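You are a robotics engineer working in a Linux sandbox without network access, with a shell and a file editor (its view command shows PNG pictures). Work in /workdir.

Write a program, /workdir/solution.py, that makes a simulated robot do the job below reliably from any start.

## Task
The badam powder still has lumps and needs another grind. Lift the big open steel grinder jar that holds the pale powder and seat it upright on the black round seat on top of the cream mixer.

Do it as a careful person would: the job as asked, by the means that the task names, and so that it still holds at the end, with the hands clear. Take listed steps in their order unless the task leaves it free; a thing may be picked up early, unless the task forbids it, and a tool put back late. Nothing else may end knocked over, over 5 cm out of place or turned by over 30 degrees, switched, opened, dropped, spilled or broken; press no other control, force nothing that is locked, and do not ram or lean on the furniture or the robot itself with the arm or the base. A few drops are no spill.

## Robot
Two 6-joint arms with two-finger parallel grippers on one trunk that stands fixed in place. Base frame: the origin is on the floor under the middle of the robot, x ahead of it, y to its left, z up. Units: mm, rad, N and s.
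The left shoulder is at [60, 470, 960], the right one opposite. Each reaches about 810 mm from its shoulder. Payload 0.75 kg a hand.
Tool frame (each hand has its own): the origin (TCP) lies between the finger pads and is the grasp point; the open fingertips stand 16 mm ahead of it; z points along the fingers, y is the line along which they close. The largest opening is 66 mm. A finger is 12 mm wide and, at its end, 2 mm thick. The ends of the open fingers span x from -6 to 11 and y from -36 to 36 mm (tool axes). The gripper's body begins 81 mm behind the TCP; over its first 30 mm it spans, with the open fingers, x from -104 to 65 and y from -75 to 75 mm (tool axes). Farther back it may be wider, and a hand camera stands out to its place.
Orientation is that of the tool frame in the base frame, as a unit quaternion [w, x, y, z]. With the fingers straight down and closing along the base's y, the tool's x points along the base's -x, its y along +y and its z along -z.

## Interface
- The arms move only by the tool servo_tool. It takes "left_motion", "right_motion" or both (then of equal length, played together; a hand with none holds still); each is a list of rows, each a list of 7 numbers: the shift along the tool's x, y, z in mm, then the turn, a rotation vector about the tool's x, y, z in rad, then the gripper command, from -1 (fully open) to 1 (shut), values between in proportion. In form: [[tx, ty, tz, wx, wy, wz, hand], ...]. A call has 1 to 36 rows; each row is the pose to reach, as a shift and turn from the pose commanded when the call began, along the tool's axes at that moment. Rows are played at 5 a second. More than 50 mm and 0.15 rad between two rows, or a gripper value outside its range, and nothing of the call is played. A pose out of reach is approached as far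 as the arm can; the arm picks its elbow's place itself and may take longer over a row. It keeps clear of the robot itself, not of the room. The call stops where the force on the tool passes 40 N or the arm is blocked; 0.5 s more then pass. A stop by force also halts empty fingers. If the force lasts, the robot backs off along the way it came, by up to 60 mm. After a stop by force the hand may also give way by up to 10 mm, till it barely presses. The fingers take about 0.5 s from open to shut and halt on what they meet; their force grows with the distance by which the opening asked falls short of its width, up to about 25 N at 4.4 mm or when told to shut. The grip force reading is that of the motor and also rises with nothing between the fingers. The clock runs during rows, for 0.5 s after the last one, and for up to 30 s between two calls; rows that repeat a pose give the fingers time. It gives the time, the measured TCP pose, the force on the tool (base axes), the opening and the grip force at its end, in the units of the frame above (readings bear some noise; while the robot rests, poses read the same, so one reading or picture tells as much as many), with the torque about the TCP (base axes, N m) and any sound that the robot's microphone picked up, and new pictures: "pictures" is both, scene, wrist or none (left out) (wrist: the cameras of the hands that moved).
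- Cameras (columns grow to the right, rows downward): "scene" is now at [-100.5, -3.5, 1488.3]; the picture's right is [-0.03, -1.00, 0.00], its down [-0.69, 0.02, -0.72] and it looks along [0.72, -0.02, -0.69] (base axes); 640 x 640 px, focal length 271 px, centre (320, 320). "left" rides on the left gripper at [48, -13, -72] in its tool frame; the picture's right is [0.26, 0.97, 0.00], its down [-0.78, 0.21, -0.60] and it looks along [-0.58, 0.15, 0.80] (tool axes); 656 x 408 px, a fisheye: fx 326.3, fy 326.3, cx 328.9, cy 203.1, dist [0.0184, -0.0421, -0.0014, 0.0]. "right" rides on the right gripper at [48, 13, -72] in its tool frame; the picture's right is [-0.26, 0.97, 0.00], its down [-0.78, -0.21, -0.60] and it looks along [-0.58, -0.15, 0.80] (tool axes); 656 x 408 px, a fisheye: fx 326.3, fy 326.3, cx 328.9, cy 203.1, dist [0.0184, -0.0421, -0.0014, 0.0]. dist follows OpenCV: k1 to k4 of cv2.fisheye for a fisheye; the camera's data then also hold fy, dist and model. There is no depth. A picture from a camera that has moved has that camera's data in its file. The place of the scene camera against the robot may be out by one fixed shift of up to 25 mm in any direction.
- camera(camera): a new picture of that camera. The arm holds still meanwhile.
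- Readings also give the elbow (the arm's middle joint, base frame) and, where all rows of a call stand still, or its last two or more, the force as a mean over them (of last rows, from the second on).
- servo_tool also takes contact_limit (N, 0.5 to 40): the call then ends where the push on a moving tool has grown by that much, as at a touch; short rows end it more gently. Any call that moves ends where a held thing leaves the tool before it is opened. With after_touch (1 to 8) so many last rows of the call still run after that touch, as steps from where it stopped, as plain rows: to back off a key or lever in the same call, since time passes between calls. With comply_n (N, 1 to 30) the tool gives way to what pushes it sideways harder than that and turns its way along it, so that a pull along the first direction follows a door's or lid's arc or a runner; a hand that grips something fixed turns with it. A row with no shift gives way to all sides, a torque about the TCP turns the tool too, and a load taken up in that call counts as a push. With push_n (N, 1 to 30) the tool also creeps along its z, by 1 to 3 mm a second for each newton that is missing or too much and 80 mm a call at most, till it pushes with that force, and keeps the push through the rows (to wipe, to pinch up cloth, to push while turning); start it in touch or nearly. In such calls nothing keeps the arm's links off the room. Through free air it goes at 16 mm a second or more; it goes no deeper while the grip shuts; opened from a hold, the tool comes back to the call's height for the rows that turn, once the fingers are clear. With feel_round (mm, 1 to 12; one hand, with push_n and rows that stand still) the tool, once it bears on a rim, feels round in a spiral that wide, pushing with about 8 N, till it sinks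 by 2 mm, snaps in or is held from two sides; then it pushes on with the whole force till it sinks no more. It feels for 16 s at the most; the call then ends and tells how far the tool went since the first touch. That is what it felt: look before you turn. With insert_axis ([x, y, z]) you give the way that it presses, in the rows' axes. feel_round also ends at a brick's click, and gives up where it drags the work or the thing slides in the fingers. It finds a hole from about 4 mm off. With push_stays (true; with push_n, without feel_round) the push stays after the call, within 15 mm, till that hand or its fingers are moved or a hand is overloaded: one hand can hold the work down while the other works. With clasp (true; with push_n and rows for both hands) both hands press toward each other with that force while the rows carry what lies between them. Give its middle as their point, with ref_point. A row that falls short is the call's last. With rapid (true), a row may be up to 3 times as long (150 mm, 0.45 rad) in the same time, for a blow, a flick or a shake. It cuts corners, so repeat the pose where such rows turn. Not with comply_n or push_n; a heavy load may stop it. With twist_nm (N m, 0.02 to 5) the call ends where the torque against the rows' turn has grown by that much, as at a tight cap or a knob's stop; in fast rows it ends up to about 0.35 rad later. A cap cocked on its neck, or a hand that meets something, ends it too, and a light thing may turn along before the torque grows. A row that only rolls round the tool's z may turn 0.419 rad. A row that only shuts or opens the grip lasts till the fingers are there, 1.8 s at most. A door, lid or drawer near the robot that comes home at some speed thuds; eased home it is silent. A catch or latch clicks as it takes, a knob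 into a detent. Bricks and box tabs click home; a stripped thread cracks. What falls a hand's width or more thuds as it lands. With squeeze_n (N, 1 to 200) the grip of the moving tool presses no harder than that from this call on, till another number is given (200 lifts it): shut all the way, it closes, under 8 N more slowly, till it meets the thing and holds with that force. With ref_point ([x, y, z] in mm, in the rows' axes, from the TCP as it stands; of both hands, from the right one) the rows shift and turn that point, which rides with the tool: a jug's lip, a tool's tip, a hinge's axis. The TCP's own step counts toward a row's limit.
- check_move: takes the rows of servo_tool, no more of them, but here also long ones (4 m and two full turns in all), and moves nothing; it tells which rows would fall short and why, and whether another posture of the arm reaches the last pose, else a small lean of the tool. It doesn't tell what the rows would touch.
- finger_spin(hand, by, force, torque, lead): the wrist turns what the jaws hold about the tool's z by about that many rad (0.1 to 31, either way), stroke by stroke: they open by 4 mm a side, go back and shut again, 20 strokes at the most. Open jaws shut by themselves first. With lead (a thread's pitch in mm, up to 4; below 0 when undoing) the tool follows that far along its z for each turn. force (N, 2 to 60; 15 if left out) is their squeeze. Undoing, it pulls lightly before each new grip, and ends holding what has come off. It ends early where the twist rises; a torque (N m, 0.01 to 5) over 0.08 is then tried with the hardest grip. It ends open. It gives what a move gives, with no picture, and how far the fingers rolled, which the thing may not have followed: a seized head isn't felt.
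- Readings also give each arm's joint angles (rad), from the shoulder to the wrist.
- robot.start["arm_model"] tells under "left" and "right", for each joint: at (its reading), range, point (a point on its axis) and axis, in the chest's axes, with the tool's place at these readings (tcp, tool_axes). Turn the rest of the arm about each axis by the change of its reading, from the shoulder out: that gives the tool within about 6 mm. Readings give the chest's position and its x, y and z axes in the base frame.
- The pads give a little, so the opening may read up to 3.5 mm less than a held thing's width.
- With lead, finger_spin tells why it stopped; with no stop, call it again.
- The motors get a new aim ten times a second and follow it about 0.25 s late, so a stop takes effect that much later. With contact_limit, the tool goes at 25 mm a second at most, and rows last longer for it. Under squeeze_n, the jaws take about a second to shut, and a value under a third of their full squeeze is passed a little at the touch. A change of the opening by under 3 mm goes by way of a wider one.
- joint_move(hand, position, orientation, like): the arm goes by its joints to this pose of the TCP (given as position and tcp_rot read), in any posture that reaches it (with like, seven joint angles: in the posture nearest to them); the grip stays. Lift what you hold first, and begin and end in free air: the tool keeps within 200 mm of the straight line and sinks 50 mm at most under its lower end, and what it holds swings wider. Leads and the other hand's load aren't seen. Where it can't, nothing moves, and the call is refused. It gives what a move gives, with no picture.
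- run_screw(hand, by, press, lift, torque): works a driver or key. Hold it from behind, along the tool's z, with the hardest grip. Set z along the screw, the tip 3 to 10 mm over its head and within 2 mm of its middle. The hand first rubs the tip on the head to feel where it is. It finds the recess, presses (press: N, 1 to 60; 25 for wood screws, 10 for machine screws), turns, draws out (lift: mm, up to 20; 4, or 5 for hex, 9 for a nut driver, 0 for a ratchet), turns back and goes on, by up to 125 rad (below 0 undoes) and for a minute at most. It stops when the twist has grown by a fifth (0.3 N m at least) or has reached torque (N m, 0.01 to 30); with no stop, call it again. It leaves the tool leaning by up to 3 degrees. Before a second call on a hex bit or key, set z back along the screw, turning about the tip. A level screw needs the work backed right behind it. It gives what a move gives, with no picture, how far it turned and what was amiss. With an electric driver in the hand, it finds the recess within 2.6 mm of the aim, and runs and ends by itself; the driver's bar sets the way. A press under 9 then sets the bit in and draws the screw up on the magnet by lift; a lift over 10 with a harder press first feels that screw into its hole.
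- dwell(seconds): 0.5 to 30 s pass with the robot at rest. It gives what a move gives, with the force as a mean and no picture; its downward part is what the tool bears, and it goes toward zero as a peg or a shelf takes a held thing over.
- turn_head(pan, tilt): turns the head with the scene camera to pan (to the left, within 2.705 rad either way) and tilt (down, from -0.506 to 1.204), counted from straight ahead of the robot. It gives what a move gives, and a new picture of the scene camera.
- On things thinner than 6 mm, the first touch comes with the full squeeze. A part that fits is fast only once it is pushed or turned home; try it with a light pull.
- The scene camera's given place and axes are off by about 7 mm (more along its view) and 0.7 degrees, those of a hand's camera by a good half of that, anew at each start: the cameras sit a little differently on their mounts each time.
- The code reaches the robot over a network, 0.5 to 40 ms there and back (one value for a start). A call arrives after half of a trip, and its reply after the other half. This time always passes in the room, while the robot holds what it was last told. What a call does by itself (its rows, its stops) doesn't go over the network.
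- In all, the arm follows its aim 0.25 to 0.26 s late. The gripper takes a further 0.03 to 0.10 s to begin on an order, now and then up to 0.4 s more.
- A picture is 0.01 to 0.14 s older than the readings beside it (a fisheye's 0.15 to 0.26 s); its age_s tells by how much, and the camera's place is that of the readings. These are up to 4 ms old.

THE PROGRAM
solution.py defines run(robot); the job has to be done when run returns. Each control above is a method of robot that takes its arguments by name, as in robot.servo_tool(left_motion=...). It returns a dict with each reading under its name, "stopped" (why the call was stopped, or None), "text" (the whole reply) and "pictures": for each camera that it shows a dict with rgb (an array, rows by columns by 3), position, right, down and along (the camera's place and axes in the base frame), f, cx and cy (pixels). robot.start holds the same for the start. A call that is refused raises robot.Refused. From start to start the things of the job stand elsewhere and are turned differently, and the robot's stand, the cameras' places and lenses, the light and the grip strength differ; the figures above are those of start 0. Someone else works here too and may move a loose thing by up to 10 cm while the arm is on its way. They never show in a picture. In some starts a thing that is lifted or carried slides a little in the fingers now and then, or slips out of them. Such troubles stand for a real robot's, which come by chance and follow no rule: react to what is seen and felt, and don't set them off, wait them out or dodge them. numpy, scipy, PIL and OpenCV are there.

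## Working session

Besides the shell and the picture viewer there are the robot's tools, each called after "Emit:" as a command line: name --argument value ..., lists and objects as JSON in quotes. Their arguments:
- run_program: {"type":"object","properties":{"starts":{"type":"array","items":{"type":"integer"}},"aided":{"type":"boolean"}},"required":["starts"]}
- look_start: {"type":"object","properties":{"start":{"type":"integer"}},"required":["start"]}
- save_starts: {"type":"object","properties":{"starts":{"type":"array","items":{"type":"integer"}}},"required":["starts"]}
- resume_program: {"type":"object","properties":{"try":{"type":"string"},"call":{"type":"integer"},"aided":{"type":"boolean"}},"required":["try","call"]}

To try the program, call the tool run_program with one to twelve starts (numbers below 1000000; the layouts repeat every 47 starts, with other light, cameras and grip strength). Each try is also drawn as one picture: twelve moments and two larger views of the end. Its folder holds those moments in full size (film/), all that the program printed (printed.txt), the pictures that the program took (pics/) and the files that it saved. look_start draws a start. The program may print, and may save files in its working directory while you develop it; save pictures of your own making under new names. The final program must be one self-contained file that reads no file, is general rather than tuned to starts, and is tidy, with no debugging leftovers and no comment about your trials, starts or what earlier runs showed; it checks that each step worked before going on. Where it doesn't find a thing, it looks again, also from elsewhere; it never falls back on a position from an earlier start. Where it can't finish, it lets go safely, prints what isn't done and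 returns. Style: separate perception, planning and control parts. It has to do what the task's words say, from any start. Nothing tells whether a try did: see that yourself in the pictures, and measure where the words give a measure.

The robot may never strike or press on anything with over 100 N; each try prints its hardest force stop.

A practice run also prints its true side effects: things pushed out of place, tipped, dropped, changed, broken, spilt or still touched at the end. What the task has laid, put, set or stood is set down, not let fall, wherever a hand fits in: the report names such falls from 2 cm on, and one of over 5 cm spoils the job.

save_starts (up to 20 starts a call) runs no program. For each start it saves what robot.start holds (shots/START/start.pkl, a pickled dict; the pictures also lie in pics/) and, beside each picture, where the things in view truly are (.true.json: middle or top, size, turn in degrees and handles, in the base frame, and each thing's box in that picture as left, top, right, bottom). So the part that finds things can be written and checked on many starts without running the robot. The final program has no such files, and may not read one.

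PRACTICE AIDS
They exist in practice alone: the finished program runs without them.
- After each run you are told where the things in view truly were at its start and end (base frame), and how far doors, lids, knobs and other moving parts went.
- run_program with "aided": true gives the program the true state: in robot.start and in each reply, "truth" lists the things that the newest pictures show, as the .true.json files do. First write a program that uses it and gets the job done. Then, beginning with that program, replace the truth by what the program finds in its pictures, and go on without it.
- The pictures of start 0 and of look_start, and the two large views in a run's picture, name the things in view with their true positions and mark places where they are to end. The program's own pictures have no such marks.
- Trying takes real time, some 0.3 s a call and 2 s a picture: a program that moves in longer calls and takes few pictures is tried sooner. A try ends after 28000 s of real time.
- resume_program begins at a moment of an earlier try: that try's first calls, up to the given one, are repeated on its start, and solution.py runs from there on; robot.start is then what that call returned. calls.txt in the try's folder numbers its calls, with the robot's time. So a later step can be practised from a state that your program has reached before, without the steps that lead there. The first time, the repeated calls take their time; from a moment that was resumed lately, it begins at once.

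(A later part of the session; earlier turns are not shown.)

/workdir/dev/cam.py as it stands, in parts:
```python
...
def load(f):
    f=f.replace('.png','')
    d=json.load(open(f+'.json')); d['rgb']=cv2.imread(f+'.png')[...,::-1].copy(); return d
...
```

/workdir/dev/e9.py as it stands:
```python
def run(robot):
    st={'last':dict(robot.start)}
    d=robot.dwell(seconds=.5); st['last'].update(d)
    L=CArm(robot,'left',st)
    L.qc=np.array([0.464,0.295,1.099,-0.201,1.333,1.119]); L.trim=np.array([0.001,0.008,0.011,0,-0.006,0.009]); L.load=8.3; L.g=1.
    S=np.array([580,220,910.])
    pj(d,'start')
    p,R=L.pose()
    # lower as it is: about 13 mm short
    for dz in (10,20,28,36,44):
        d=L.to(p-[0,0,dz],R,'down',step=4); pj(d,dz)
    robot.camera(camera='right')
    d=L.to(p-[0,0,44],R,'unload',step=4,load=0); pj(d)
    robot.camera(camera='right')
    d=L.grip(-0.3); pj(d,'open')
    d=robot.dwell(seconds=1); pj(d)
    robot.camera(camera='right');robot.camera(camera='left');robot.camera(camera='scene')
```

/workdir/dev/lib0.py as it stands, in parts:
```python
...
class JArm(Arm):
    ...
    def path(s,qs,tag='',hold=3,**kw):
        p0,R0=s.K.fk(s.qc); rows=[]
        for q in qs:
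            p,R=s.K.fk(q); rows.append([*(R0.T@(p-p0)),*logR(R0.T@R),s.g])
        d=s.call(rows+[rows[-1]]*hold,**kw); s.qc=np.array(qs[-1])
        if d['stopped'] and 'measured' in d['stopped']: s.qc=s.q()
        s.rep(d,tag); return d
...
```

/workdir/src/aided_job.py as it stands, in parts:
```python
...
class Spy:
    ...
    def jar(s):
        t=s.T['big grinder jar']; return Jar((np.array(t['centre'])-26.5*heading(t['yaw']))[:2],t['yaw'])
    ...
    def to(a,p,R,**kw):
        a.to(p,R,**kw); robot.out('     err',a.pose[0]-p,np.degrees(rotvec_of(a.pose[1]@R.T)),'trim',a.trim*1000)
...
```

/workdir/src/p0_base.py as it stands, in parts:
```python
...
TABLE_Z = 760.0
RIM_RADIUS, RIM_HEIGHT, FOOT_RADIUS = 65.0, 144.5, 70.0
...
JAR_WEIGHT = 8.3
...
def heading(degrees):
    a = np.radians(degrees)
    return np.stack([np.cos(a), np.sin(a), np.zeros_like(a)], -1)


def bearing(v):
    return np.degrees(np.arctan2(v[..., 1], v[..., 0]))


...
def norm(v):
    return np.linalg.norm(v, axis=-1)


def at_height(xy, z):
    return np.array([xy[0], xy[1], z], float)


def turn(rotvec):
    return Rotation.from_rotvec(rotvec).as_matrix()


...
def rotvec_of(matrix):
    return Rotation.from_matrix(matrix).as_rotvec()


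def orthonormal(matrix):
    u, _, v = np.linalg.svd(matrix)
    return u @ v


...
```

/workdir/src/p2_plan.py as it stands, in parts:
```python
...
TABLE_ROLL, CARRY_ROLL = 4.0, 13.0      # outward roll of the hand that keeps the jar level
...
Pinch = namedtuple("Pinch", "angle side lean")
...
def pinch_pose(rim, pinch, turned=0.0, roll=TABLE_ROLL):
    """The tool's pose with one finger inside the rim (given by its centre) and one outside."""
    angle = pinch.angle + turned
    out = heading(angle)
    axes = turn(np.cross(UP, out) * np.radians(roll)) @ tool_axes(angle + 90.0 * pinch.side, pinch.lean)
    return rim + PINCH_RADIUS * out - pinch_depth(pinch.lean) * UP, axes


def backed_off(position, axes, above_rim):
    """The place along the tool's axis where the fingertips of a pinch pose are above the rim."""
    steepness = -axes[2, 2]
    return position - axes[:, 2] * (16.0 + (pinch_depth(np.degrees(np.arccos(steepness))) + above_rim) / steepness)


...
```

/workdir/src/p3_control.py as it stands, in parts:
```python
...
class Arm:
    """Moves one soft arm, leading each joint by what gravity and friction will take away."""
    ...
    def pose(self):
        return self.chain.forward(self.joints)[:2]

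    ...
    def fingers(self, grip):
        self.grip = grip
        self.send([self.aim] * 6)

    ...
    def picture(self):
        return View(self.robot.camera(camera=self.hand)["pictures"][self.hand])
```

View /workdir/v/a.png

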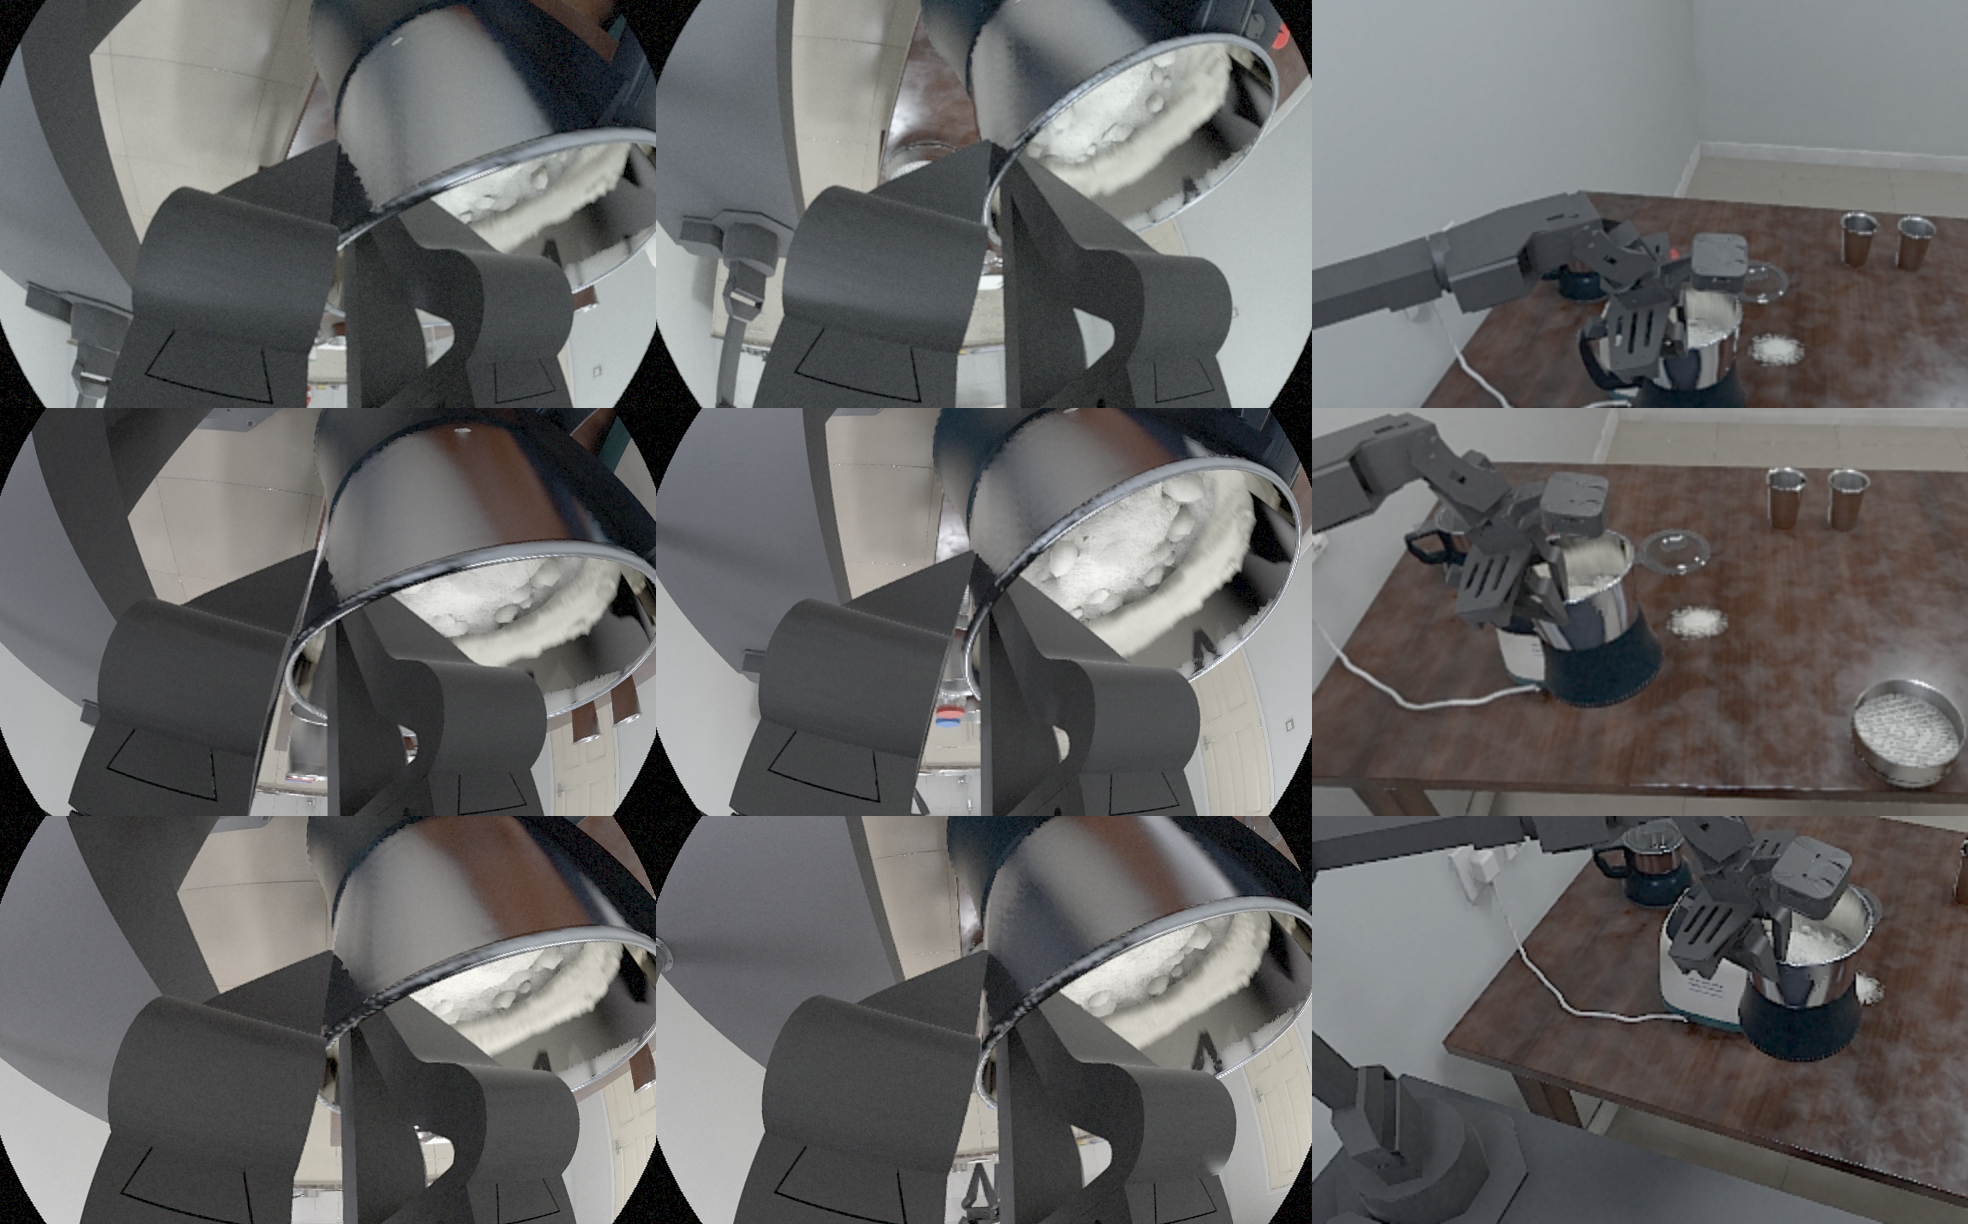

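Emit:
resume_program --try "runs/016_start3" --call 13 --aided true

```text
start 3: the program ran to its end; ended at 44 s after 11 calls; force stops 0; side effects: jar is still touched; picture: runs/017_start3/film.png
truly, at the start (base frame, mm): big grinder jar middle [419.0, -34.0, 833.0], turned -149.0 degrees; mixer jar seat top [530.0, 220.0, 910.0], turned 90.0 degrees; big grinder jar lid pin middle [363.0, -65.0, 903.0], slid to -0.0 (shut 0.0, open 3.0); mixer seat pin middle [462.0, 220.0, 910.0], slid to -0.0 (shut 0.0, open 3.0); mixer motor coupler middle [530.0, 220.0, 932.0], turned to -0.0 degrees (shut 0.0, open 360.0); mixer grinder middle [532.0, 220.0, 847.0], turned 90.0 degrees; flour sieve middle [365.0, -285.0, 784.0], turned 90.0 degrees; mixer grinder cord middle [451.0, 468.0, 784.0]; mixer grinder plug middle [500.0, 608.0, 930.0], turned 0.0 degrees
truly, at the end (base frame, mm): big grinder jar middle [309.0, 88.0, 899.0], turned -157.0 degrees; mixer jar seat top [530.0, 220.0, 910.0], turned 90.0 degrees; big grinder jar lid pin middle [249.0, 62.0, 967.0], slid to -0.0 (shut 0.0, open 3.0); mixer seat pin middle [462.0, 220.0, 910.0], slid to -0.0 (shut 0.0, open 3.0); mixer motor coupler middle [530.0, 220.0, 932.0], turned to -0.0 degrees (shut 0.0, open 360.0); mixer grinder middle [532.0, 220.0, 847.0], turned 90.0 degrees; steel milk jug middle [366.0, -441.0, 828.0], turned -120.0 degrees; flour sieve middle [365.0, -285.0, 784.0], turned 90.0 degrees; spice pot lid middle [355.0, -610.0, 844.0], turned 90.0 degrees; mixer grinder cord middle [451.0, 468.0, 784.0]; spice pot middle [355.0, -610.0, 804.0], turned 90.0 degrees; storage jar lid middle [360.0, -720.0, 879.0], turned 95.0 degrees
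truly, parts that move: big grinder jar lid pin slides from 0 (shut) to 3 (open) mm: -0 at the start, -0 to -0 on the way, -0 at the end; mixer seat pin slides from 0 (shut) to 3 (open) mm: -0 at the start, -0 to -0 on the way, -0 at the end; mixer motor coupler turns from 0 (shut) to 360 (open) degrees: -0 at the start, -0 to -0 on the way, -0 at the end; socket switch turns from -9 (shut) to 9 (open) degrees: 9 at the start, 9 to 9 on the way, 9 at the end; dial turns from 0 (shut) to 355 (open) degrees: 0 at the start, 0 to 0 on the way, 0 at the end
0 rose -0.1 jar rose 0.0 tilt 0 w 4.1 grip F 32.8 [1.2, 0.2, 0.7] 27.2
6 rose 0.5 jar rose 1.0 tilt 1 w 4.1 grip F 33.1 [5.7, -8.8, -2.9] 29.3
12 rose 18.3 jar rose 0.0 tilt 0 w 4.3 grip F 33.0 [-0.5, 2.9, -0.3] 31.5
18 rose 18.2 jar rose 1.0 tilt 0 w 4.9 grip F 32.7 [1.3, -0.4, -2.0] 33.4
24 rose 21.7 jar rose 2.0 tilt 1 w 4.9 grip F 32.8 [0.5, -1.9, -8.6] 35.2
30 rose 26.9 jar rose 7.0 tilt 1 w 4.9 grip F 32.7 [-0.3, 0.1, -8.8] 37.0
45 rose 41.3 jar rose 22.0 tilt 2 w 5.2 grip F 32.4 [-2.8, 4.9, -14.6] 39.1
60 rose 56.2 jar rose 36.0 tilt 2 w 5.2 grip F 33.0 [-2.8, 3.0, -13.5] 41.3
90 rose 86.3 jar rose 66.0 tilt 2 w 5.2 grip F 33.0 [2.7, -3.5, -6.9] 43.8
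```

```bash
cd /workdir; cat > dev/e12.py <<'EOF'
def run(robot):
    robot=Spy(robot); rd=dict(robot.start); robot.tag=''
    rd.update(robot.camera(camera='scene')); rd.update(robot.dwell(seconds=.5))
    a=Arm(robot,'left',rd); a.grip=1.
    p0,R0=a.pose; c=robot.jar().xy; th=bearing(p0[:2]-c); side=int(np.sign(np.cross(heading(th),R0[:,2])[2])); pin=Pinch(th,side,20.)
    RZ=TABLE_Z+RIM_HEIGHT
    def rep(tag):
        t=robot.T['big grinder jar']; s=a.pose[0][2]-p0[2]-(t['centre'][2]-833)
        print(tag,'rose %.1f'%(a.pose[0][2]-p0[2]),'slid %.1f'%s,'tilt',t['tilt'],'w',rd['left_grip_width'],'gripF',rd['left_grip_force'],rd['time']); return s
    for cyc in range(3):
        try:
            a.to(*pinch_pose(at_height(c,RZ+30),pin,0,CARRY_ROLL),step=12,load=JAR_WEIGHT); s=rep('lift')
            if s<8:
                a.to(*pinch_pose(at_height(c,RZ+210),pin,0,CARRY_ROLL),step=14); s=rep('high')
                for k in range(2):
                    a.to(*pinch_pose(at_height(c+[40,-150],RZ+210),pin,0,CARRY_ROLL),step=14); s=rep(' out')
                    a.to(*pinch_pose(at_height(c,RZ+210),pin,0,CARRY_ROLL),step=14); s=rep(' in')
                a.to(*pinch_pose(at_height(c,RZ+30+s),pin,0,CARRY_ROLL),step=14); s=rep(' low')
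            a.to(*pinch_pose(at_height(c,RZ+s-2),pin,0,TABLE_ROLL),step=8,load=0); rep('down')
        except Trouble as e: print(e); a.load=0
        a.fingers(-1.); j=robot.jar(); p,R=pinch_pose(at_height(j.xy,RZ),pin)
        a.to(backed_off(p,R,25),R); a.to(p,R,step=10); a.fingers(1.); c=j.xy; p0=a.pose[0]
EOF
cat src/p0_base.py src/p2_plan.py src/p3_control.py src/aided_job.py dev/e12.py > solution.py
```

```text
(no output)
```

Emit:
resume_program --try "runs/016_start3" --call 13 --aided true

```text
start 3: the program ran to its end; ended at 75 s after 24 calls; force stops 4, the hardest at 40 N; side effects: spilled 17 ml or g; jar is still touched; jar was dropped, not set down; something was spilt; picture: runs/018_start3/film.png
truly, at the start (base frame, mm): big grinder jar middle [419.0, -34.0, 833.0], turned -149.0 degrees; mixer jar seat top [530.0, 220.0, 910.0], turned 90.0 degrees; big grinder jar lid pin middle [363.0, -65.0, 903.0], slid to -0.0 (shut 0.0, open 3.0); mixer seat pin middle [462.0, 220.0, 910.0], slid to -0.0 (shut 0.0, open 3.0); mixer motor coupler middle [530.0, 220.0, 932.0], turned to -0.0 degrees (shut 0.0, open 360.0); mixer grinder middle [532.0, 220.0, 847.0], turned 90.0 degrees; flour sieve middle [365.0, -285.0, 784.0], turned 90.0 degrees; mixer grinder cord middle [451.0, 468.0, 784.0]; mixer grinder plug middle [500.0, 608.0, 930.0], turned 0.0 degrees
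truly, at the end (base frame, mm): big grinder jar middle [327.0, -26.0, 833.0], turned 170.0 degrees; mixer jar seat top [530.0, 220.0, 910.0], turned 90.0 degrees; mixer seat pin middle [462.0, 220.0, 910.0], slid to -0.0 (shut 0.0, open 3.0); mixer motor coupler middle [530.0, 220.0, 932.0], turned to -0.0 degrees (shut 0.0, open 360.0); mixer grinder middle [532.0, 220.0, 847.0], turned 90.0 degrees; steel milk jug middle [366.0, -441.0, 828.0], turned -120.0 degrees; flour sieve middle [365.0, -285.0, 784.0], turned 90.0 degrees; spice pot lid middle [355.0, -610.0, 844.0], turned 90.0 degrees; spice pot middle [355.0, -610.0, 804.0], turned 90.0 degrees; storage jar lid middle [360.0, -720.0, 879.0], turned 95.0 degrees; big grinder jar lid middle [779.0, 96.0, 780.0], turned 110.0 degrees
truly, parts that move: big grinder jar lid pin slides from 0 (shut) to 3 (open) mm: -0 at the start, -0 to -0 on the way, -0 at the end; mixer seat pin slides from 0 (shut) to 3 (open) mm: -0 at the start, -0 to -0 on the way, -0 at the end; mixer motor coupler turns from 0 (shut) to 360 (open) degrees: -0 at the start, -0 to -0 on the way, -0 at the end
lift rose 30.9 slid 27.9 tilt 3 w 5.2 gripF 32.9 28.0
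down rose 26.6 slid 26.6 tilt 0 w 3.8 gripF 32.6 30.8
9 STOP stopped in row 9 (left hand): the held thing left the tool; the commanded pose is now the measured one
the jar left the fingers
lift rose 30.1 slid -0.9 tilt 8 w 4.3 gripF 33.2 53.5
high rose 204.8 slid -0.2 tilt 8 w 4.3 gripF 33.0 57.6
16 STOP stopped in row 15 (left hand): the force on the tool passed its limit at 40 N (the readings are from after the stop); the commanded pose is now the measured one
 out rose 216.4 slid -2.6 tilt 9 w 4.3 gripF 32.9 62.8
18 STOP stopped in row 3 (left hand): the force on the tool passed its limit at 40 N (the readings are from after the stop); the commanded pose is now the measured one
19 STOP stopped in row 1 (left hand): the force on the tool passed its limit at 40 N (the readings are from after the stop); the commanded pose is now the measured one
20 STOP stopped in row 3 (left hand): the force on the tool passed its limit at 40 N (the readings are from after the stop); the commanded pose is now the measured one
the left arm is held up (stopped in row 3 (left hand): the force on the tool passed its limit at 40 N (the readings are from after the stop); the commanded pose is now the measured one)
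```

Emit:
resume_program --try "runs/016_start6" --call 13 --aided true

```text
start 6: the program ran to its end; ended at 111 s after 32 calls; force stops 0; side effects: jar is still touched; picture: runs/019_start6/film.png
truly, at the start (base frame, mm): big grinder jar middle [496.0, 38.0, 833.0], turned 58.0 degrees; mixer jar seat top [580.0, 270.0, 910.0], turned 90.0 degrees; mixer seat pin middle [512.0, 270.0, 910.0], slid to -0.0 (shut 0.0, open 3.0); mixer motor coupler middle [580.0, 270.0, 932.0], turned to -0.0 degrees (shut 0.0, open 360.0); mixer grinder middle [582.0, 270.0, 847.0], turned 90.0 degrees; flour sieve middle [415.0, -235.0, 784.0], turned 90.0 degrees; mixer grinder cord middle [501.0, 519.0, 784.0]; mixer grinder plug middle [550.0, 658.0, 930.0], turned 0.0 degrees
truly, at the end (base frame, mm): big grinder jar middle [343.0, 234.0, 833.0], turned 125.0 degrees; mixer jar seat top [580.0, 270.0, 910.0], turned 90.0 degrees; mixer seat pin middle [512.0, 270.0, 910.0], slid to -0.0 (shut 0.0, open 3.0); mixer motor coupler middle [580.0, 270.0, 932.0], turned to -0.0 degrees (shut 0.0, open 360.0); mixer grinder middle [582.0, 270.0, 847.0], turned 90.0 degrees; steel milk jug middle [416.0, -391.0, 828.0], turned -120.0 degrees; spice pot lid middle [405.0, -560.0, 844.0], turned 90.0 degrees; flour sieve middle [415.0, -235.0, 784.0], turned 90.0 degrees; mixer grinder cord middle [501.0, 519.0, 784.0]; spice pot middle [405.0, -560.0, 804.0], turned 90.0 degrees; storage jar lid middle [410.0, -670.0, 879.0], turned 95.0 degrees
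truly, parts that move: mixer seat pin slides from 0 (shut) to 3 (open) mm: -0 at the start, -0 to -0 on the way, -0 at the end; mixer motor coupler turns from 0 (shut) to 360 (open) degrees: -0 at the start, -0 to -0 on the way, -0 at the end
lift rose 25.0 slid 10.0 tilt 6 w 4.0 gripF 26.9 28.0
down rose 0.9 slid 0.9 tilt 0 w 4.8 gripF 27.5 30.5
lift rose 29.4 slid 5.4 tilt 5 w 4.0 gripF 27.8 41.6
high rose 207.5 slid 13.5 tilt 7 w 4.4 gripF 28.1 45.9
 out rose 205.0 slid 18.0 tilt 7 w 4.4 gripF 28.7 49.6
 in rose 209.1 slid 19.1 tilt 8 w 4.4 gripF 28.0 53.1
 out rose 206.2 slid 18.2 tilt 7 w 4.4 gripF 28.3 56.8
 in rose 210.9 slid 21.9 tilt 8 w 4.4 gripF 28.2 60.4
 low rose 51.8 slid 25.8 tilt 9 w 4.0 gripF 27.2 64.1
down rose 25.1 slid 20.1 tilt 4 w 4.0 gripF 28.2 66.6
lift rose 29.6 slid 2.6 tilt 2 w 3.6 gripF 28.2 77.5
high rose 206.0 slid 3.0 tilt 2 w 3.6 gripF 29.0 81.7
 out rose 207.4 slid 3.4 tilt 2 w 3.6 gripF 28.2 85.4
 in rose 208.6 slid 2.6 tilt 3 w 3.6 gripF 27.7 88.9
 out rose 207.4 slid 3.4 tilt 2 w 3.6 gripF 28.4 92.6
 in rose 209.4 slid 3.4 tilt 3 w 3.6 gripF 27.9 96.2
 low rose 32.4 slid 3.4 tilt 3 w 3.6 gripF 28.0 100.1
down rose 0.9 slid -0.1 tilt 0 w 4.0 gripF 27.9 102.6
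```

Emit:
resume_program --try "runs/016_start14" --call 27 --aided true

```text
start 14: the program ran to its end; ended at 102 s after 25 calls; force stops 6, the hardest at 40 N; side effects: jar is still touched; jar was dropped, not set down; something was spilt; picture: runs/020_start14/film.png
truly, at the start (base frame, mm): big grinder jar middle [518.0, -6.0, 833.0], turned 85.0 degrees; mixer jar seat top [580.0, 220.0, 910.0], turned 90.0 degrees; mixer seat pin middle [512.0, 220.0, 910.0], slid to -0.0 (shut 0.0, open 3.0); mixer motor coupler middle [580.0, 220.0, 932.0], turned to -0.0 degrees (shut 0.0, open 360.0); mixer grinder middle [582.0, 220.0, 847.0], turned 90.0 degrees; flour sieve middle [415.0, -285.0, 784.0], turned 90.0 degrees
truly, at the end (base frame, mm): big grinder jar middle [376.0, 24.0, 834.0], turned 115.0 degrees; mixer jar seat top [580.0, 220.0, 910.0], turned 90.0 degrees; mixer seat pin middle [512.0, 220.0, 910.0], slid to -0.0 (shut 0.0, open 3.0); flour sieve middle [415.0, -285.0, 784.0], turned 90.0 degrees; steel milk jug middle [416.0, -441.0, 828.0], turned -120.0 degrees; mixer motor coupler middle [580.0, 220.0, 932.0], turned to -0.0 degrees (shut 0.0, open 360.0); mixer grinder middle [582.0, 220.0, 847.0], turned 90.0 degrees; spice pot lid middle [405.0, -610.0, 844.0], turned 90.0 degrees; spice pot middle [405.0, -610.0, 804.0], turned 90.0 degrees
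truly, parts that move: mixer seat pin slides from 0 (shut) to 3 (open) mm: -0 at the start, -0 to -0 on the way, -0 at the end; mixer motor coupler turns from 0 (shut) to 360 (open) degrees: -0 at the start, -0 to -0 on the way, -0 at the end
lift rose 35.1 slid 29.1 tilt 5 w 4.6 gripF 28.6 54.6
down rose 28.8 slid 27.8 tilt 1 w 3.2 gripF 29.1 57.3
lift rose 29.3 slid -4.7 tilt 5 w 3.0 gripF 28.9 68.3
high rose 206.9 slid -6.1 tilt 5 w 3.0 gripF 29.0 72.2
 out rose 209.0 slid 3.0 tilt 7 w 3.2 gripF 29.6 76.0
12 STOP stopped in row 3 (left hand): the force on the tool passed its limit at 40 N (the readings are from after the stop); the commanded pose is now the measured one
13 STOP stopped in row 3 (left hand): the force on the tool passed its limit at 40 N (the readings are from after the stop); the commanded pose is now the measured one
14 STOP stopped in row 3 (left hand): the force on the tool passed its limit at 40 N (the readings are from after the stop); the commanded pose is now the measured one
the left arm is held up (stopped in row 3 (left hand): the force on the tool passed its limit at 40 N (the readings are from after the stop); the commanded pose is now the measured one)
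19 STOP stopped in row 5 (left hand): the force on the tool passed its limit at 40 N (the readings are from after the stop); the commanded pose is now the measured one
20 STOP stopped in row 4 (left hand): the force on the tool passed its limit at 40 N (the readings are from after the stop); the commanded pose is now the measured one
21 STOP stopped in row 4 (left hand): the force on the tool passed its limit at 40 N (the readings are from after the stop); the commanded pose is now the measured one
the left arm is held up (stopped in row 4 (left hand): the force on the tool passed its limit at 40 N (the readings are from after the stop); the commanded pose is now the measured one)
```

```bash
cd /workdir; cat > dev/e13.py <<'EOF'
def run(robot):
    global pinch_depth
    robot=Spy(robot); rd=dict(robot.start); robot.tag=''
    rd.update(robot.camera(camera='scene')); rd.update(robot.dwell(seconds=.5))
    a=Arm(robot,'left',rd); a.grip=1.
    p0,R0=a.pose; c=robot.jar().xy; th=bearing(p0[:2]-c); side=int(np.sign(np.cross(heading(th),R0[:,2])[2])); pin=Pinch(th,side,20.)
    RZ=TABLE_Z+RIM_HEIGHT
    pinch_depth=lambda l:DEPTH
    def rep(tag):
        t=robot.T['big grinder jar']; s=a.pose[0][2]-p0[2]-(t['centre'][2]-833)
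        print(tag,'rose %.1f'%(a.pose[0][2]-p0[2]),'slid %.1f'%s,'tilt',t['tilt'],'w',rd['left_grip_width'],'gripF',rd['left_grip_force'],rd['time']); return s
    for cyc in range(5):
        a.fingers(-1.); j=robot.jar(); p,R=pinch_pose(at_height(j.xy,RZ),pin,0,ROLL)
        a.to(p,R,step=10); a.fingers(1.); c=j.xy; p0=a.pose[0]; rep('closed')
        try:
            a.to(*pinch_pose(at_height(c,RZ+30),pin,0,CARRY_ROLL),step=12,load=JAR_WEIGHT); s=rep('  lift')
            rd.update(robot.dwell(seconds=3)); s=rep('  dwell')
            a.to(*pinch_pose(at_height(c,RZ+s-2),pin,0,ROLL),step=8,load=0)
        except Trouble as e: print(e); a.load=0
EOF
(cat src/p0_base.py src/p2_plan.py src/p3_control.py src/aided_job.py dev/e13.py; echo "DEPTH=8;ROLL=4") > solution.py
```

```text
(no output)
```

Emit:
resume_program --try "runs/016_start3" --call 13 --aided true

```text
start 3: the program ran to its end; ended at 102 s after 32 calls; force stops 0; side effects: jar is still touched; picture: runs/021_start3/film.png
truly, at the start (base frame, mm): big grinder jar middle [419.0, -34.0, 833.0], turned -149.0 degrees; mixer jar seat top [530.0, 220.0, 910.0], turned 90.0 degrees; big grinder jar lid pin middle [363.0, -65.0, 903.0], slid to -0.0 (shut 0.0, open 3.0); mixer seat pin middle [462.0, 220.0, 910.0], slid to -0.0 (shut 0.0, open 3.0); mixer motor coupler middle [530.0, 220.0, 932.0], turned to -0.0 degrees (shut 0.0, open 360.0); mixer grinder middle [532.0, 220.0, 847.0], turned 90.0 degrees; flour sieve middle [365.0, -285.0, 784.0], turned 90.0 degrees; mixer grinder cord middle [451.0, 468.0, 784.0]; mixer grinder plug middle [500.0, 608.0, 930.0], turned 0.0 degrees
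truly, at the end (base frame, mm): big grinder jar middle [279.0, 94.0, 833.0], turned 166.0 degrees; mixer jar seat top [530.0, 220.0, 910.0], turned 90.0 degrees; mixer seat pin middle [462.0, 220.0, 910.0], slid to -0.0 (shut 0.0, open 3.0); mixer motor coupler middle [530.0, 220.0, 932.0], turned to -0.0 degrees (shut 0.0, open 360.0); mixer grinder middle [532.0, 220.0, 847.0], turned 90.0 degrees; steel milk jug middle [366.0, -441.0, 828.0], turned -120.0 degrees; flour sieve middle [365.0, -285.0, 784.0], turned 90.0 degrees; mixer grinder cord middle [451.0, 468.0, 784.0]; spice pot lid middle [355.0, -610.0, 844.0], turned 90.0 degrees; spice pot middle [355.0, -610.0, 804.0], turned 90.0 degrees; storage jar lid middle [360.0, -720.0, 879.0], turned 95.0 degrees
truly, parts that move: big grinder jar lid pin slides from 0 (shut) to 3 (open) mm: -0 at the start, -0 to -0 on the way, -0 at the end; mixer seat pin slides from 0 (shut) to 3 (open) mm: -0 at the start, -0 to -0 on the way, -0 at the end; mixer motor coupler turns from 0 (shut) to 360 (open) degrees: -0 at the start, -0 to -0 on the way, -0 at the end
closed rose 0.0 slid 0.0 tilt 0 w 4.1 gripF 32.8 31.9
  lift rose 30.4 slid -5.6 tilt 4 w 4.6 gripF 33.2 34.2
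  dwell rose 30.4 slid -4.6 tilt 4 w 4.6 gripF 33.2 37.8
closed rose 0.0 slid 0.0 tilt 0 w 2.6 gripF 33.1 47.2
  lift rose 31.3 slid -6.7 tilt 5 w 2.9 gripF 32.7 49.6
  dwell rose 30.6 slid -6.4 tilt 5 w 2.9 gripF 33.3 53.1
closed rose 0.0 slid 0.0 tilt 1 w 3.8 gripF 33.2 62.8
  lift rose 29.5 slid -8.5 tilt 6 w 4.1 gripF 33.0 65.1
  dwell rose 29.7 slid -7.3 tilt 6 w 4.1 gripF 33.2 68.7
closed rose 0.0 slid 0.0 tilt 0 w 3.5 gripF 33.0 78.1
  lift rose 34.7 slid 28.7 tilt 6 w 3.2 gripF 33.4 80.4
  dwell rose 35.2 slid 29.2 tilt 6 w 3.2 gripF 33.5 84.0
closed rose 0.0 slid 0.0 tilt 1 w 3.5 gripF 33.1 93.0
  lift rose 30.2 slid -7.8 tilt 7 w 3.8 gripF 32.8 95.3
  dwell rose 29.2 slid -8.8 tilt 6 w 3.8 gripF 33.4 98.9
```

```bash
cd /workdir; (cat src/p0_base.py src/p2_plan.py src/p3_control.py src/aided_job.py dev/e13.py; echo "DEPTH=22;ROLL=9") > solution.py
```

```text
(no output)
```

Emit:
resume_program --try "runs/016_start3" --call 13 --aided true

```text
start 3: the program ran to its end; ended at 98 s after 32 calls; force stops 0; side effects: jar is still touched; picture: runs/022_start3/film.png
truly, at the start (base frame, mm): big grinder jar middle [419.0, -34.0, 833.0], turned -149.0 degrees; mixer jar seat top [530.0, 220.0, 910.0], turned 90.0 degrees; big grinder jar lid pin middle [363.0, -65.0, 903.0], slid to -0.0 (shut 0.0, open 3.0); mixer seat pin middle [462.0, 220.0, 910.0], slid to -0.0 (shut 0.0, open 3.0); mixer motor coupler middle [530.0, 220.0, 932.0], turned to -0.0 degrees (shut 0.0, open 360.0); mixer grinder middle [532.0, 220.0, 847.0], turned 90.0 degrees; flour sieve middle [365.0, -285.0, 784.0], turned 90.0 degrees; mixer grinder cord middle [451.0, 468.0, 784.0]; mixer grinder plug middle [500.0, 608.0, 930.0], turned 0.0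 degrees
truly, at the end (base frame, mm): big grinder jar middle [260.0, 105.0, 834.0], turned 145.0 degrees; mixer jar seat top [530.0, 220.0, 910.0], turned 90.0 degrees; mixer seat pin middle [462.0, 220.0, 910.0], slid to -0.0 (shut 0.0, open 3.0); mixer motor coupler middle [530.0, 220.0, 932.0], turned to -0.0 degrees (shut 0.0, open 360.0); mixer grinder middle [532.0, 220.0, 847.0], turned 90.0 degrees; steel milk jug middle [366.0, -441.0, 828.0], turned -120.0 degrees; flour sieve middle [365.0, -285.0, 784.0], turned 90.0 degrees; mixer grinder cord middle [451.0, 468.0, 784.0]; spice pot lid middle [355.0, -610.0, 844.0], turned 90.0 degrees; spice pot middle [355.0, -610.0, 804.0], turned 90.0 degrees; storage jar lid middle [360.0, -720.0, 879.0], turned 95.0 degrees
truly, parts that move: big grinder jar lid pin slides from 0 (shut) to 3 (open) mm: -0 at the start, -0 to -0 on the way, -0 at the end; mixer seat pin slides from 0 (shut) to 3 (open) mm: -0 at the start, -0 to -0 on the way, -0 at the end; mixer motor coupler turns from 0 (shut) to 360 (open) degrees: -0 at the start, -0 to -0 on the way, -0 at the end
closed rose 0.0 slid 0.0 tilt 0 w 4.9 gripF 32.8 32.3
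  lift rose 25.3 slid 0.3 tilt 7 w 4.3 gripF 33.2 34.2
  dwell rose 25.3 slid -0.7 tilt 7 w 4.3 gripF 33.0 37.8
closed rose 0.0 slid -1.0 tilt 1 w 3.8 gripF 32.5 46.6
  lift rose 26.2 slid -5.8 tilt 5 w 3.8 gripF 33.0 48.6
  dwell rose 26.3 slid -6.7 tilt 5 w 3.8 gripF 32.8 52.1
closed rose 0.0 slid 0.0 tilt 0 w 4.1 gripF 33.2 61.4
  lift rose 26.8 slid -3.2 tilt 3 w 4.1 gripF 33.0 63.3
  dwell rose 26.9 slid -4.1 tilt 3 w 4.1 gripF 32.9 66.8
closed rose 0.0 slid 0.0 tilt 0 w 5.2 gripF 33.3 75.9
  lift rose 27.4 slid -2.6 tilt 6 w 4.3 gripF 33.1 77.8
  dwell rose 28.2 slid -2.8 tilt 6 w 4.3 gripF 33.1 81.4
closed rose 0.0 slid -1.0 tilt 1 w 3.8 gripF 33.0 90.2
  lift rose 27.3 slid -6.7 tilt 6 w 3.2 gripF 33.1 92.2
  dwell rose 28.1 slid -5.9 tilt 6 w 3.2 gripF 33.2 95.7
```

```bash
cd /workdir; python - <<'EOF'
s=open('dev/e13.py').read()
s=s.replace("for cyc in range(5):","c0=c.copy()\n    for cyc in range(8):")
s=s.replace("c=j.xy; p0=a.pose[0]; rep('closed')","c=c0; a.to(*pinch_pose(at_height(c,RZ),pin,0,ROLL),step=10); p0=a.pose[0]")
s=s.replace("; s=rep('  lift')","").replace("seconds=3","seconds=1").replace("'gripF',rd['left_grip_force']","'yaw',t['yaw'],'gripF',rd['left_grip_force']")
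s=s.replace("p,R=pinch_pose(at_height(j.xy,RZ),pin,0,ROLL)","p,R=pinch_pose(at_height(j.xy,RZ),pin,0,ROLL); a.load=0")
open('dev/e14.py','w').write(s)
EOF
(cat src/p0_base.py src/p2_plan.py src/p3_control.py src/aided_job.py dev/e14.py; echo "DEPTH=19;ROLL=4") > solution.py
```

```text
(no output)
```

Emit:
resume_program --try "runs/016_start2" --call 13 --aided true

```text
start 2: the program ran to its end; ended at 142 s after 58 calls; force stops 0; side effects: jar is still touched; picture: runs/023_start2/film.png
truly, at the start (base frame, mm): big grinder jar middle [460.0, -5.0, 833.0], turned -112.0 degrees; mixer jar seat top [530.0, 270.0, 910.0], turned 90.0 degrees; spice pot lid middle [355.0, -560.0, 844.0], turned 90.0 degrees; mixer motor coupler middle [530.0, 270.0, 932.0], turned to -0.0 degrees (shut 0.0, open 360.0); storage jar lid middle [360.0, -670.0, 879.0], turned 95.0 degrees; steel milk jug middle [366.0, -391.0, 828.0], turned -120.0 degrees; spice pot middle [355.0, -560.0, 804.0], turned 90.0 degrees; storage jar middle [360.0, -670.0, 821.0], turned 95.0 degrees; mixer grinder middle [532.0, 270.0, 847.0], turned 90.0 degrees; cardamom bowl middle [475.0, -565.0, 774.0], turned 90.0 degrees; storage jar lid middle [365.0, -800.0, 879.0], turned 105.0 degrees
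truly, at the end (base frame, mm): big grinder jar middle [323.0, 116.0, 833.0], turned -130.0 degrees; mixer jar seat top [530.0, 270.0, 910.0], turned 90.0 degrees; mixer motor coupler middle [530.0, 270.0, 932.0], turned to -0.0 degrees (shut 0.0, open 360.0); mixer grinder middle [532.0, 270.0, 847.0], turned 90.0 degrees; steel milk jug middle [366.0, -391.0, 828.0], turned -120.0 degrees; spice pot lid middle [355.0, -560.0, 844.0], turned 90.0 degrees; flour sieve middle [365.0, -235.0, 784.0], turned 90.0 degrees; mixer grinder cord middle [451.0, 518.0, 784.0]; spice pot middle [355.0, -560.0, 804.0], turned 90.0 degrees; storage jar lid middle [360.0, -670.0, 879.0], turned 95.0 degrees; cardamom bowl middle [475.0, -565.0, 774.0], turned 90.0 degrees; storage jar middle [360.0, -670.0, 821.0], turned 95.0 degrees
truly, parts that move: mixer motor coupler turns from 0 (shut) to 360 (open) degrees: -0 at the start, -0 to -0 on the way, -0 at the end; dial turns from 0 (shut) to 355 (open) degrees: 0 at the start, 0 to 0 on the way, 0 at the end
  dwell rose 27.3 slid -4.7 tilt 4 w 3.2 yaw -119.0 gripF 32.7 36.9
  dwell rose 28.1 slid -5.9 tilt 4 w 3.8 yaw -123.0 gripF 33.2 51.5
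  dwell rose 27.8 slid -6.2 tilt 4 w 3.8 yaw -124.0 gripF 33.2 66.1
  dwell rose 29.8 slid -7.2 tilt 6 w 3.8 yaw -124.0 gripF 32.6 80.9
  dwell rose 29.0 slid -5.0 tilt 6 w 3.8 yaw -125.0 gripF 32.8 95.5
  dwell rose 28.6 slid -3.4 tilt 6 w 4.1 yaw -126.0 gripF 33.1 110.1
  dwell rose 27.8 slid -1.2 tilt 5 w 4.3 yaw -130.0 gripF 32.3 124.7
  dwell rose 29.8 slid -0.2 tilt 7 w 4.3 yaw -131.0 gripF 32.3 139.2
```

Emit:
resume_program --try "runs/016_start9" --call 27 --aided true

```text
start 9: the program ran to its end; ended at 168 s after 58 calls; force stops 0; side effects: jar is still touched; picture: runs/024_start9/film.png
truly, at the start (base frame, mm): big grinder jar middle [546.0, 12.0, 833.0], turned 69.0 degrees; mixer jar seat top [530.0, 270.0, 910.0], turned 90.0 degrees; mixer seat pin middle [462.0, 270.0, 910.0], slid to -0.0 (shut 0.0, open 3.0); mixer motor coupler middle [530.0, 270.0, 932.0], turned to -0.0 degrees (shut 0.0, open 360.0); spice pot lid middle [355.0, -560.0, 844.0], turned 90.0 degrees; mixer grinder middle [532.0, 270.0, 847.0], turned 90.0 degrees; storage jar lid middle [360.0, -670.0, 879.0], turned 95.0 degrees; steel milk jug middle [366.0, -391.0, 828.0], turned -120.0 degrees; spice pot middle [355.0, -560.0, 804.0], turned 90.0 degrees; storage jar middle [360.0, -670.0, 821.0], turned 95.0 degrees; storage jar lid middle [365.0, -800.0, 879.0], turned 105.0 degrees; cardamom bowl middle [475.0, -565.0, 774.0], turned 90.0 degrees; mixer grinder cord middle [451.0, 518.0, 784.0]
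truly, at the end (base frame, mm): big grinder jar middle [330.0, 143.0, 833.0], turned 90.0 degrees; mixer jar seat top [530.0, 270.0, 910.0], turned 90.0 degrees; mixer seat pin middle [462.0, 270.0, 910.0], slid to -0.0 (shut 0.0, open 3.0); mixer motor coupler middle [530.0, 270.0, 932.0], turned to -0.0 degrees (shut 0.0, open 360.0); mixer grinder middle [532.0, 270.0, 847.0], turned 90.0 degrees; steel milk jug middle [366.0, -391.0, 828.0], turned -120.0 degrees; spice pot lid middle [355.0, -560.0, 844.0], turned 90.0 degrees; flour sieve middle [365.0, -235.0, 784.0], turned 90.0 degrees; spice pot middle [355.0, -560.0, 804.0], turned 90.0 degrees; storage jar lid middle [360.0, -670.0, 879.0], turned 95.0 degrees; mixer grinder cord middle [451.0, 518.0, 784.0]; cardamom bowl middle [475.0, -565.0, 774.0], turned 90.0 degrees; storage jar middle [360.0, -670.0, 821.0], turned 95.0 degrees
truly, parts that move: mixer seat pin slides from 0 (shut) to 3 (open) mm: -0 at the start, -0 to -0 on the way, -0 at the end; mixer motor coupler turns from 0 (shut) to 360 (open) degrees: -0 at the start, -0 to -0 on the way, -0 at the end
  dwell rose 30.9 slid 0.9 tilt 8 w 4.1 yaw 67.0 gripF 33.3 64.4
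  dwell rose 29.0 slid -1.0 tilt 6 w 3.4 yaw 72.0 gripF 32.8 78.5
  dwell rose 29.7 slid -5.3 tilt 5 w 3.4 yaw 76.0 gripF 33.3 93.3
  dwell rose 30.3 slid -4.7 tilt 5 w 3.8 yaw 78.0 gripF 32.8 107.7
  dwell rose 29.5 slid -5.5 tilt 6 w 3.8 yaw 79.0 gripF 33.0 122.7
  dwell rose 30.3 slid -1.7 tilt 6 w 4.3 yaw 82.0 gripF 33.3 137.5
  dwell rose 28.0 slid 0.0 tilt 7 w 4.3 yaw 85.0 gripF 33.3 151.6
  dwell rose 30.0 slid 0.0 tilt 7 w 3.6 yaw 90.0 gripF 32.8 165.6
```

```bash
cd /workdir; cat > src/p1a_core.py <<'EOF'

# ======================================================================================================
# Perception
# ======================================================================================================

Edges = namedtuple("Edges", "points along brighter")    # model contour, its tangents, its bright side
Body = namedtuple("Body", "origin axes")

# Where the open fingers may show in the left camera's picture; the right camera's is its mirror image.
FINGER_OUTLINES = ([(0, 135), (232, 98), (236, 150), (165, 290), (115, 408), (0, 408)],
                   [(408, 172), (432, 146), (560, 245), (656, 262), (656, 408), (430, 408)])


class View:
    """One picture and the camera that took it."""

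    def __init__(self, picture, hand=None):
        self.rgb = np.sqrt(np.asarray(picture["rgb"], np.float32)[..., :3] / 255.0)
        self.position = np.array(picture["position"], float)
        self.axes = orthonormal(np.array([picture["right"], picture["down"], picture["along"]], float).T)
        self.focal, self.centre = picture["f"], np.array([picture["cx"], picture["cy"]])
        self.distortion = picture.get("dist")
        self.grey = cv2.GaussianBlur(self.rgb.mean(-1), (0, 0), 0.7)
        self.grey /= np.percentile(self.grey, 95)
        self.usable = np.zeros(self.grey.shape, np.float32)
        self.usable[2:-2, 2:-2] = 1.0
        if hand:
            rows, columns = np.indices(self.grey.shape)
            self.usable[np.hypot(columns - self.centre[0], rows - self.centre[1]) > 0.97 * self.focal] = 0.0
            for outline in np.array(FINGER_OUTLINES, np.int32):
                if hand == "right":
                    outline[:, 0] = self.grey.shape[1] - outline[:, 0]
                cv2.fillPoly(self.usable, [outline], 0.0)

    def project(self, points):
        local = (points - self.position) @ self.axes
        if self.distortion is None:
            return self.centre + self.focal * local[..., :2] / np.maximum(local[..., 2:], 1.0)
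        radius = norm(local[..., :2]) + 1e-9
        angle = np.arctan2(radius, local[..., 2])
        angle = angle * (1.0 + sum(k * angle ** (2 * i + 2) for i, k in enumerate(self.distortion)))
        return self.centre + self.focal * local[..., :2] * (angle / radius)[..., None]

    @staticmethod
    def sample(image, pixels):
        return ndimage.map_coordinates(image, [pixels[..., 1], pixels[..., 0]], order=1, cval=0.0)

    def trace(self, edges):
        """The pixels of a contour and its normals in the picture, toward the bright side."""
        pixels = self.project(edges.points)
        tangents = self.project(edges.points + 0.2 * edges.along) - pixels
        normals = tangents[..., ::-1] * [1.0, -1.0] / (norm(tangents)[..., None] + 1e-9)
        side = np.sum(normals * (self.project(edges.points + 0.2 * edges.brighter) - pixels), -1)
        return pixels, normals * np.sign(side)[..., None]

    def find_edges(self, pixels, normals, reach):
        """How far along each normal the best step from dark to bright lies, and how strong it is."""
        offsets = np.arange(-reach - 1.5, reach + 1.6, 0.5)
        probes = pixels[:, None] + offsets[:, None] * normals[:, None]
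        profile = self.sample(self.grey, probes)
        steps = (profile[:, 4:] - profile[:, :-4]) * self.sample(self.usable, probes)[:, 2:-2]
        offsets = offsets[2:-2]
        best = 1 + np.argmax((steps * np.exp(-0.4 * (offsets / reach) ** 2))[:, 1:-1], 1)
        before, peak, after = (steps[np.arange(len(best)), best + k] for k in (-1, 0, 1))
        nudge = np.clip(0.5 * (before - after) / np.minimum(before - 2.0 * peak + after, -1e-6), -1.0, 1.0)
        return offsets[best] + 0.5 * nudge, np.where(peak >= np.maximum(before, after) - 0.01, peak, 0.0)


def join(*contours):
    return Edges(*(np.concatenate(parts) for parts in zip(*contours)))


def placed(body, edges):
    return Edges(body.origin + edges.points @ body.axes.T, edges.along @ body.axes.T, edges.brighter @ body.axes.T)


def eye_in(body, view):
    return (view.position - body.origin) @ body.axes


def moved(body, change):
    return Body(body.origin + change[:3], turn(change[3:]) @ body.axes)


def shift_search(view, outline, body, reach, keep=1):
    """Slide a body's outline over the picture; returns the best placings."""
    pixels, normals = view.trace(placed(body, outline(eye_in(body, view))))
    smooth = cv2.GaussianBlur(view.grey, (0, 0), 2.0)
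    slopes = [np.gradient(smooth, axis=axis) * view.usable for axis in (1, 0)]
    steps = np.arange(-reach, reach + 1, 2.0)
    shifts = np.stack(np.meshgrid(steps, steps), -1)
    probes = pixels + shifts[:, :, None]
    slope = sum(view.sample(image, probes) * normals[:, k] for k, image in enumerate(slopes))
    score = np.clip(slope, -0.01, 0.03).mean(-1)
    peaks = np.argwhere(score == ndimage.maximum_filter(score, 5))
    middle = body.origin + outline(eye_in(body, view)).points.mean(0) @ body.axes.T
    gain = (view.project(middle + np.eye(3)) - view.project(middle)).T
    return [Body(body.origin + np.linalg.pinv(gain) @ shifts[tuple(peak)], body.axes)
            for peak in sorted(peaks, key=lambda peak: -score[tuple(peak)])[:keep]]


def fit_body(views, outline, body, prior, spread, reaches, weakest=0.04):
    """Move a body till its outline lies on the pictures' edges. The prior is where it is expected, give or
    take the spread (3 shifts in mm, 3 turns in degrees). Returns the body and the share of the outline met."""
    firmness = np.diag(1.0 / np.r_[spread[:3], np.radians(spread[3:])] ** 2)
    nudges = np.diag([0.2] * 3 + [0.002] * 3)
    for reach in reaches:
        gains, misses, weights, seen = [], [], [], []
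        for view in views:
            edges = outline(eye_in(body, view))
            pixels, normals = view.trace(placed(body, edges))
            miss, strength = view.find_edges(pixels, normals, reach)
            gains.append(np.stack([np.sum((view.project(placed(moved(body, d), edges).points) - pixels) * normals, -1)
                                   / d.sum() for d in nudges], -1))
            misses.append(miss)
            weights.append(np.clip(strength / weakest - 1.0, 0.0, 1.0))
            seen.append(view.sample(view.usable, pixels) > 0.5)
        gains, misses, weights, seen = (np.concatenate(parts) for parts in (gains, misses, weights, seen))
        to_prior = np.r_[prior.origin - body.origin, rotvec_of(prior.axes @ body.axes.T)]
        change, scale = np.zeros(6), max(0.5, reach / 4.0)
        for _ in range(6):
            trust = weights / (1.0 + ((misses - gains @ change) / scale) ** 2) ** 2 / (2.0 * scale) ** 2
            change = np.linalg.solve((gains.T * trust) @ gains + firmness, (gains.T * trust) @ misses + firmness @ to_prior)
        body = moved(body, change)
    met = (weights > 0.0) & (np.abs(misses - gains @ change) < 1.2)
    return body, met.sum() / max(seen.sum(), 0.4 * len(seen))

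EOF
cat > dev/data.py <<'EOF'
import glob,json,os,pickle,time
def src(*names): return ''.join(open(f'/workdir/src/{n}.py').read() for n in names)
def loadpic(f):
    import cv2
    d=json.load(open(f[:-4]+'.json')); d['rgb']=cv2.imread(f)[...,::-1].copy(); d['file']=f; return d
def items(runs,tags):
    out=[]
    for r in sorted(sum([glob.glob(f'/workdir/runs/{x}*') for x in runs],[])):
        if not os.path.exists(r+'/log.json'): continue
        L=json.load(open(r+'/log.json')); fs=sorted(glob.glob(r+'/pics/*.png'))[3:]
        for l,f in zip(L,fs):
            assert l['camera'] in f
            if any(l['tag'].startswith(t) for t in tags): out.append(dict(l,file=f,run=os.path.basename(r)))
    return out
def draw(view,pts,k=2,box=None,col=(0,255,0),im=None,text=None):
    import cv2,numpy as np
    H,W=view.grey.shape; box=box or (0,0,W,H)
    if im is None:
        im=(view.rgb[...,::-1]*255*(0.75+0.25*view.usable[...,None])).astype(np.uint8)[box[1]:box[3],box[0]:box[2]]
        im=cv2.resize(im,None,fx=k,fy=k,interpolation=cv2.INTER_CUBIC)
    for p in pts:
        if np.isfinite(p).all() and abs(p).max()<3000: cv2.circle(im,(int((p[0]-box[0]+.5)*k),int((p[1]-box[1]+.5)*k)),1,col,-1)
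    if text: cv2.putText(im,text,(3,14),0,.5,(0,255,255),1)
    return im
def sheet(ims,n,out='/workdir/v/a.png'):
    import cv2,numpy as np
    ims=list(ims)
    while len(ims)%n: ims.append(ims[0]*0)
    cv2.imwrite(out,np.vstack([np.hstack(ims[k:k+n]) for k in range(0,len(ims),n)]))
EOF
cat > dev/c1.py <<'EOF'
from data import *
exec(src('p0_base','p1a_core'))
np.set_printoptions(precision=2,suppress=True,linewidth=200)
ims=[]
for it in items(['016_start1','016_start2','016_start8','016_start9'],['hover','view'])[:40]:
    if it['camera']=='scene': continue
    v=View(loadpic(it['file']),it['camera']); ims.append(draw(v,[],k=0.75,text=it['run']+it['tag']))
sheet(ims[:16],4)
EOF
python dev/c1.py
```

```text
(no output)
```

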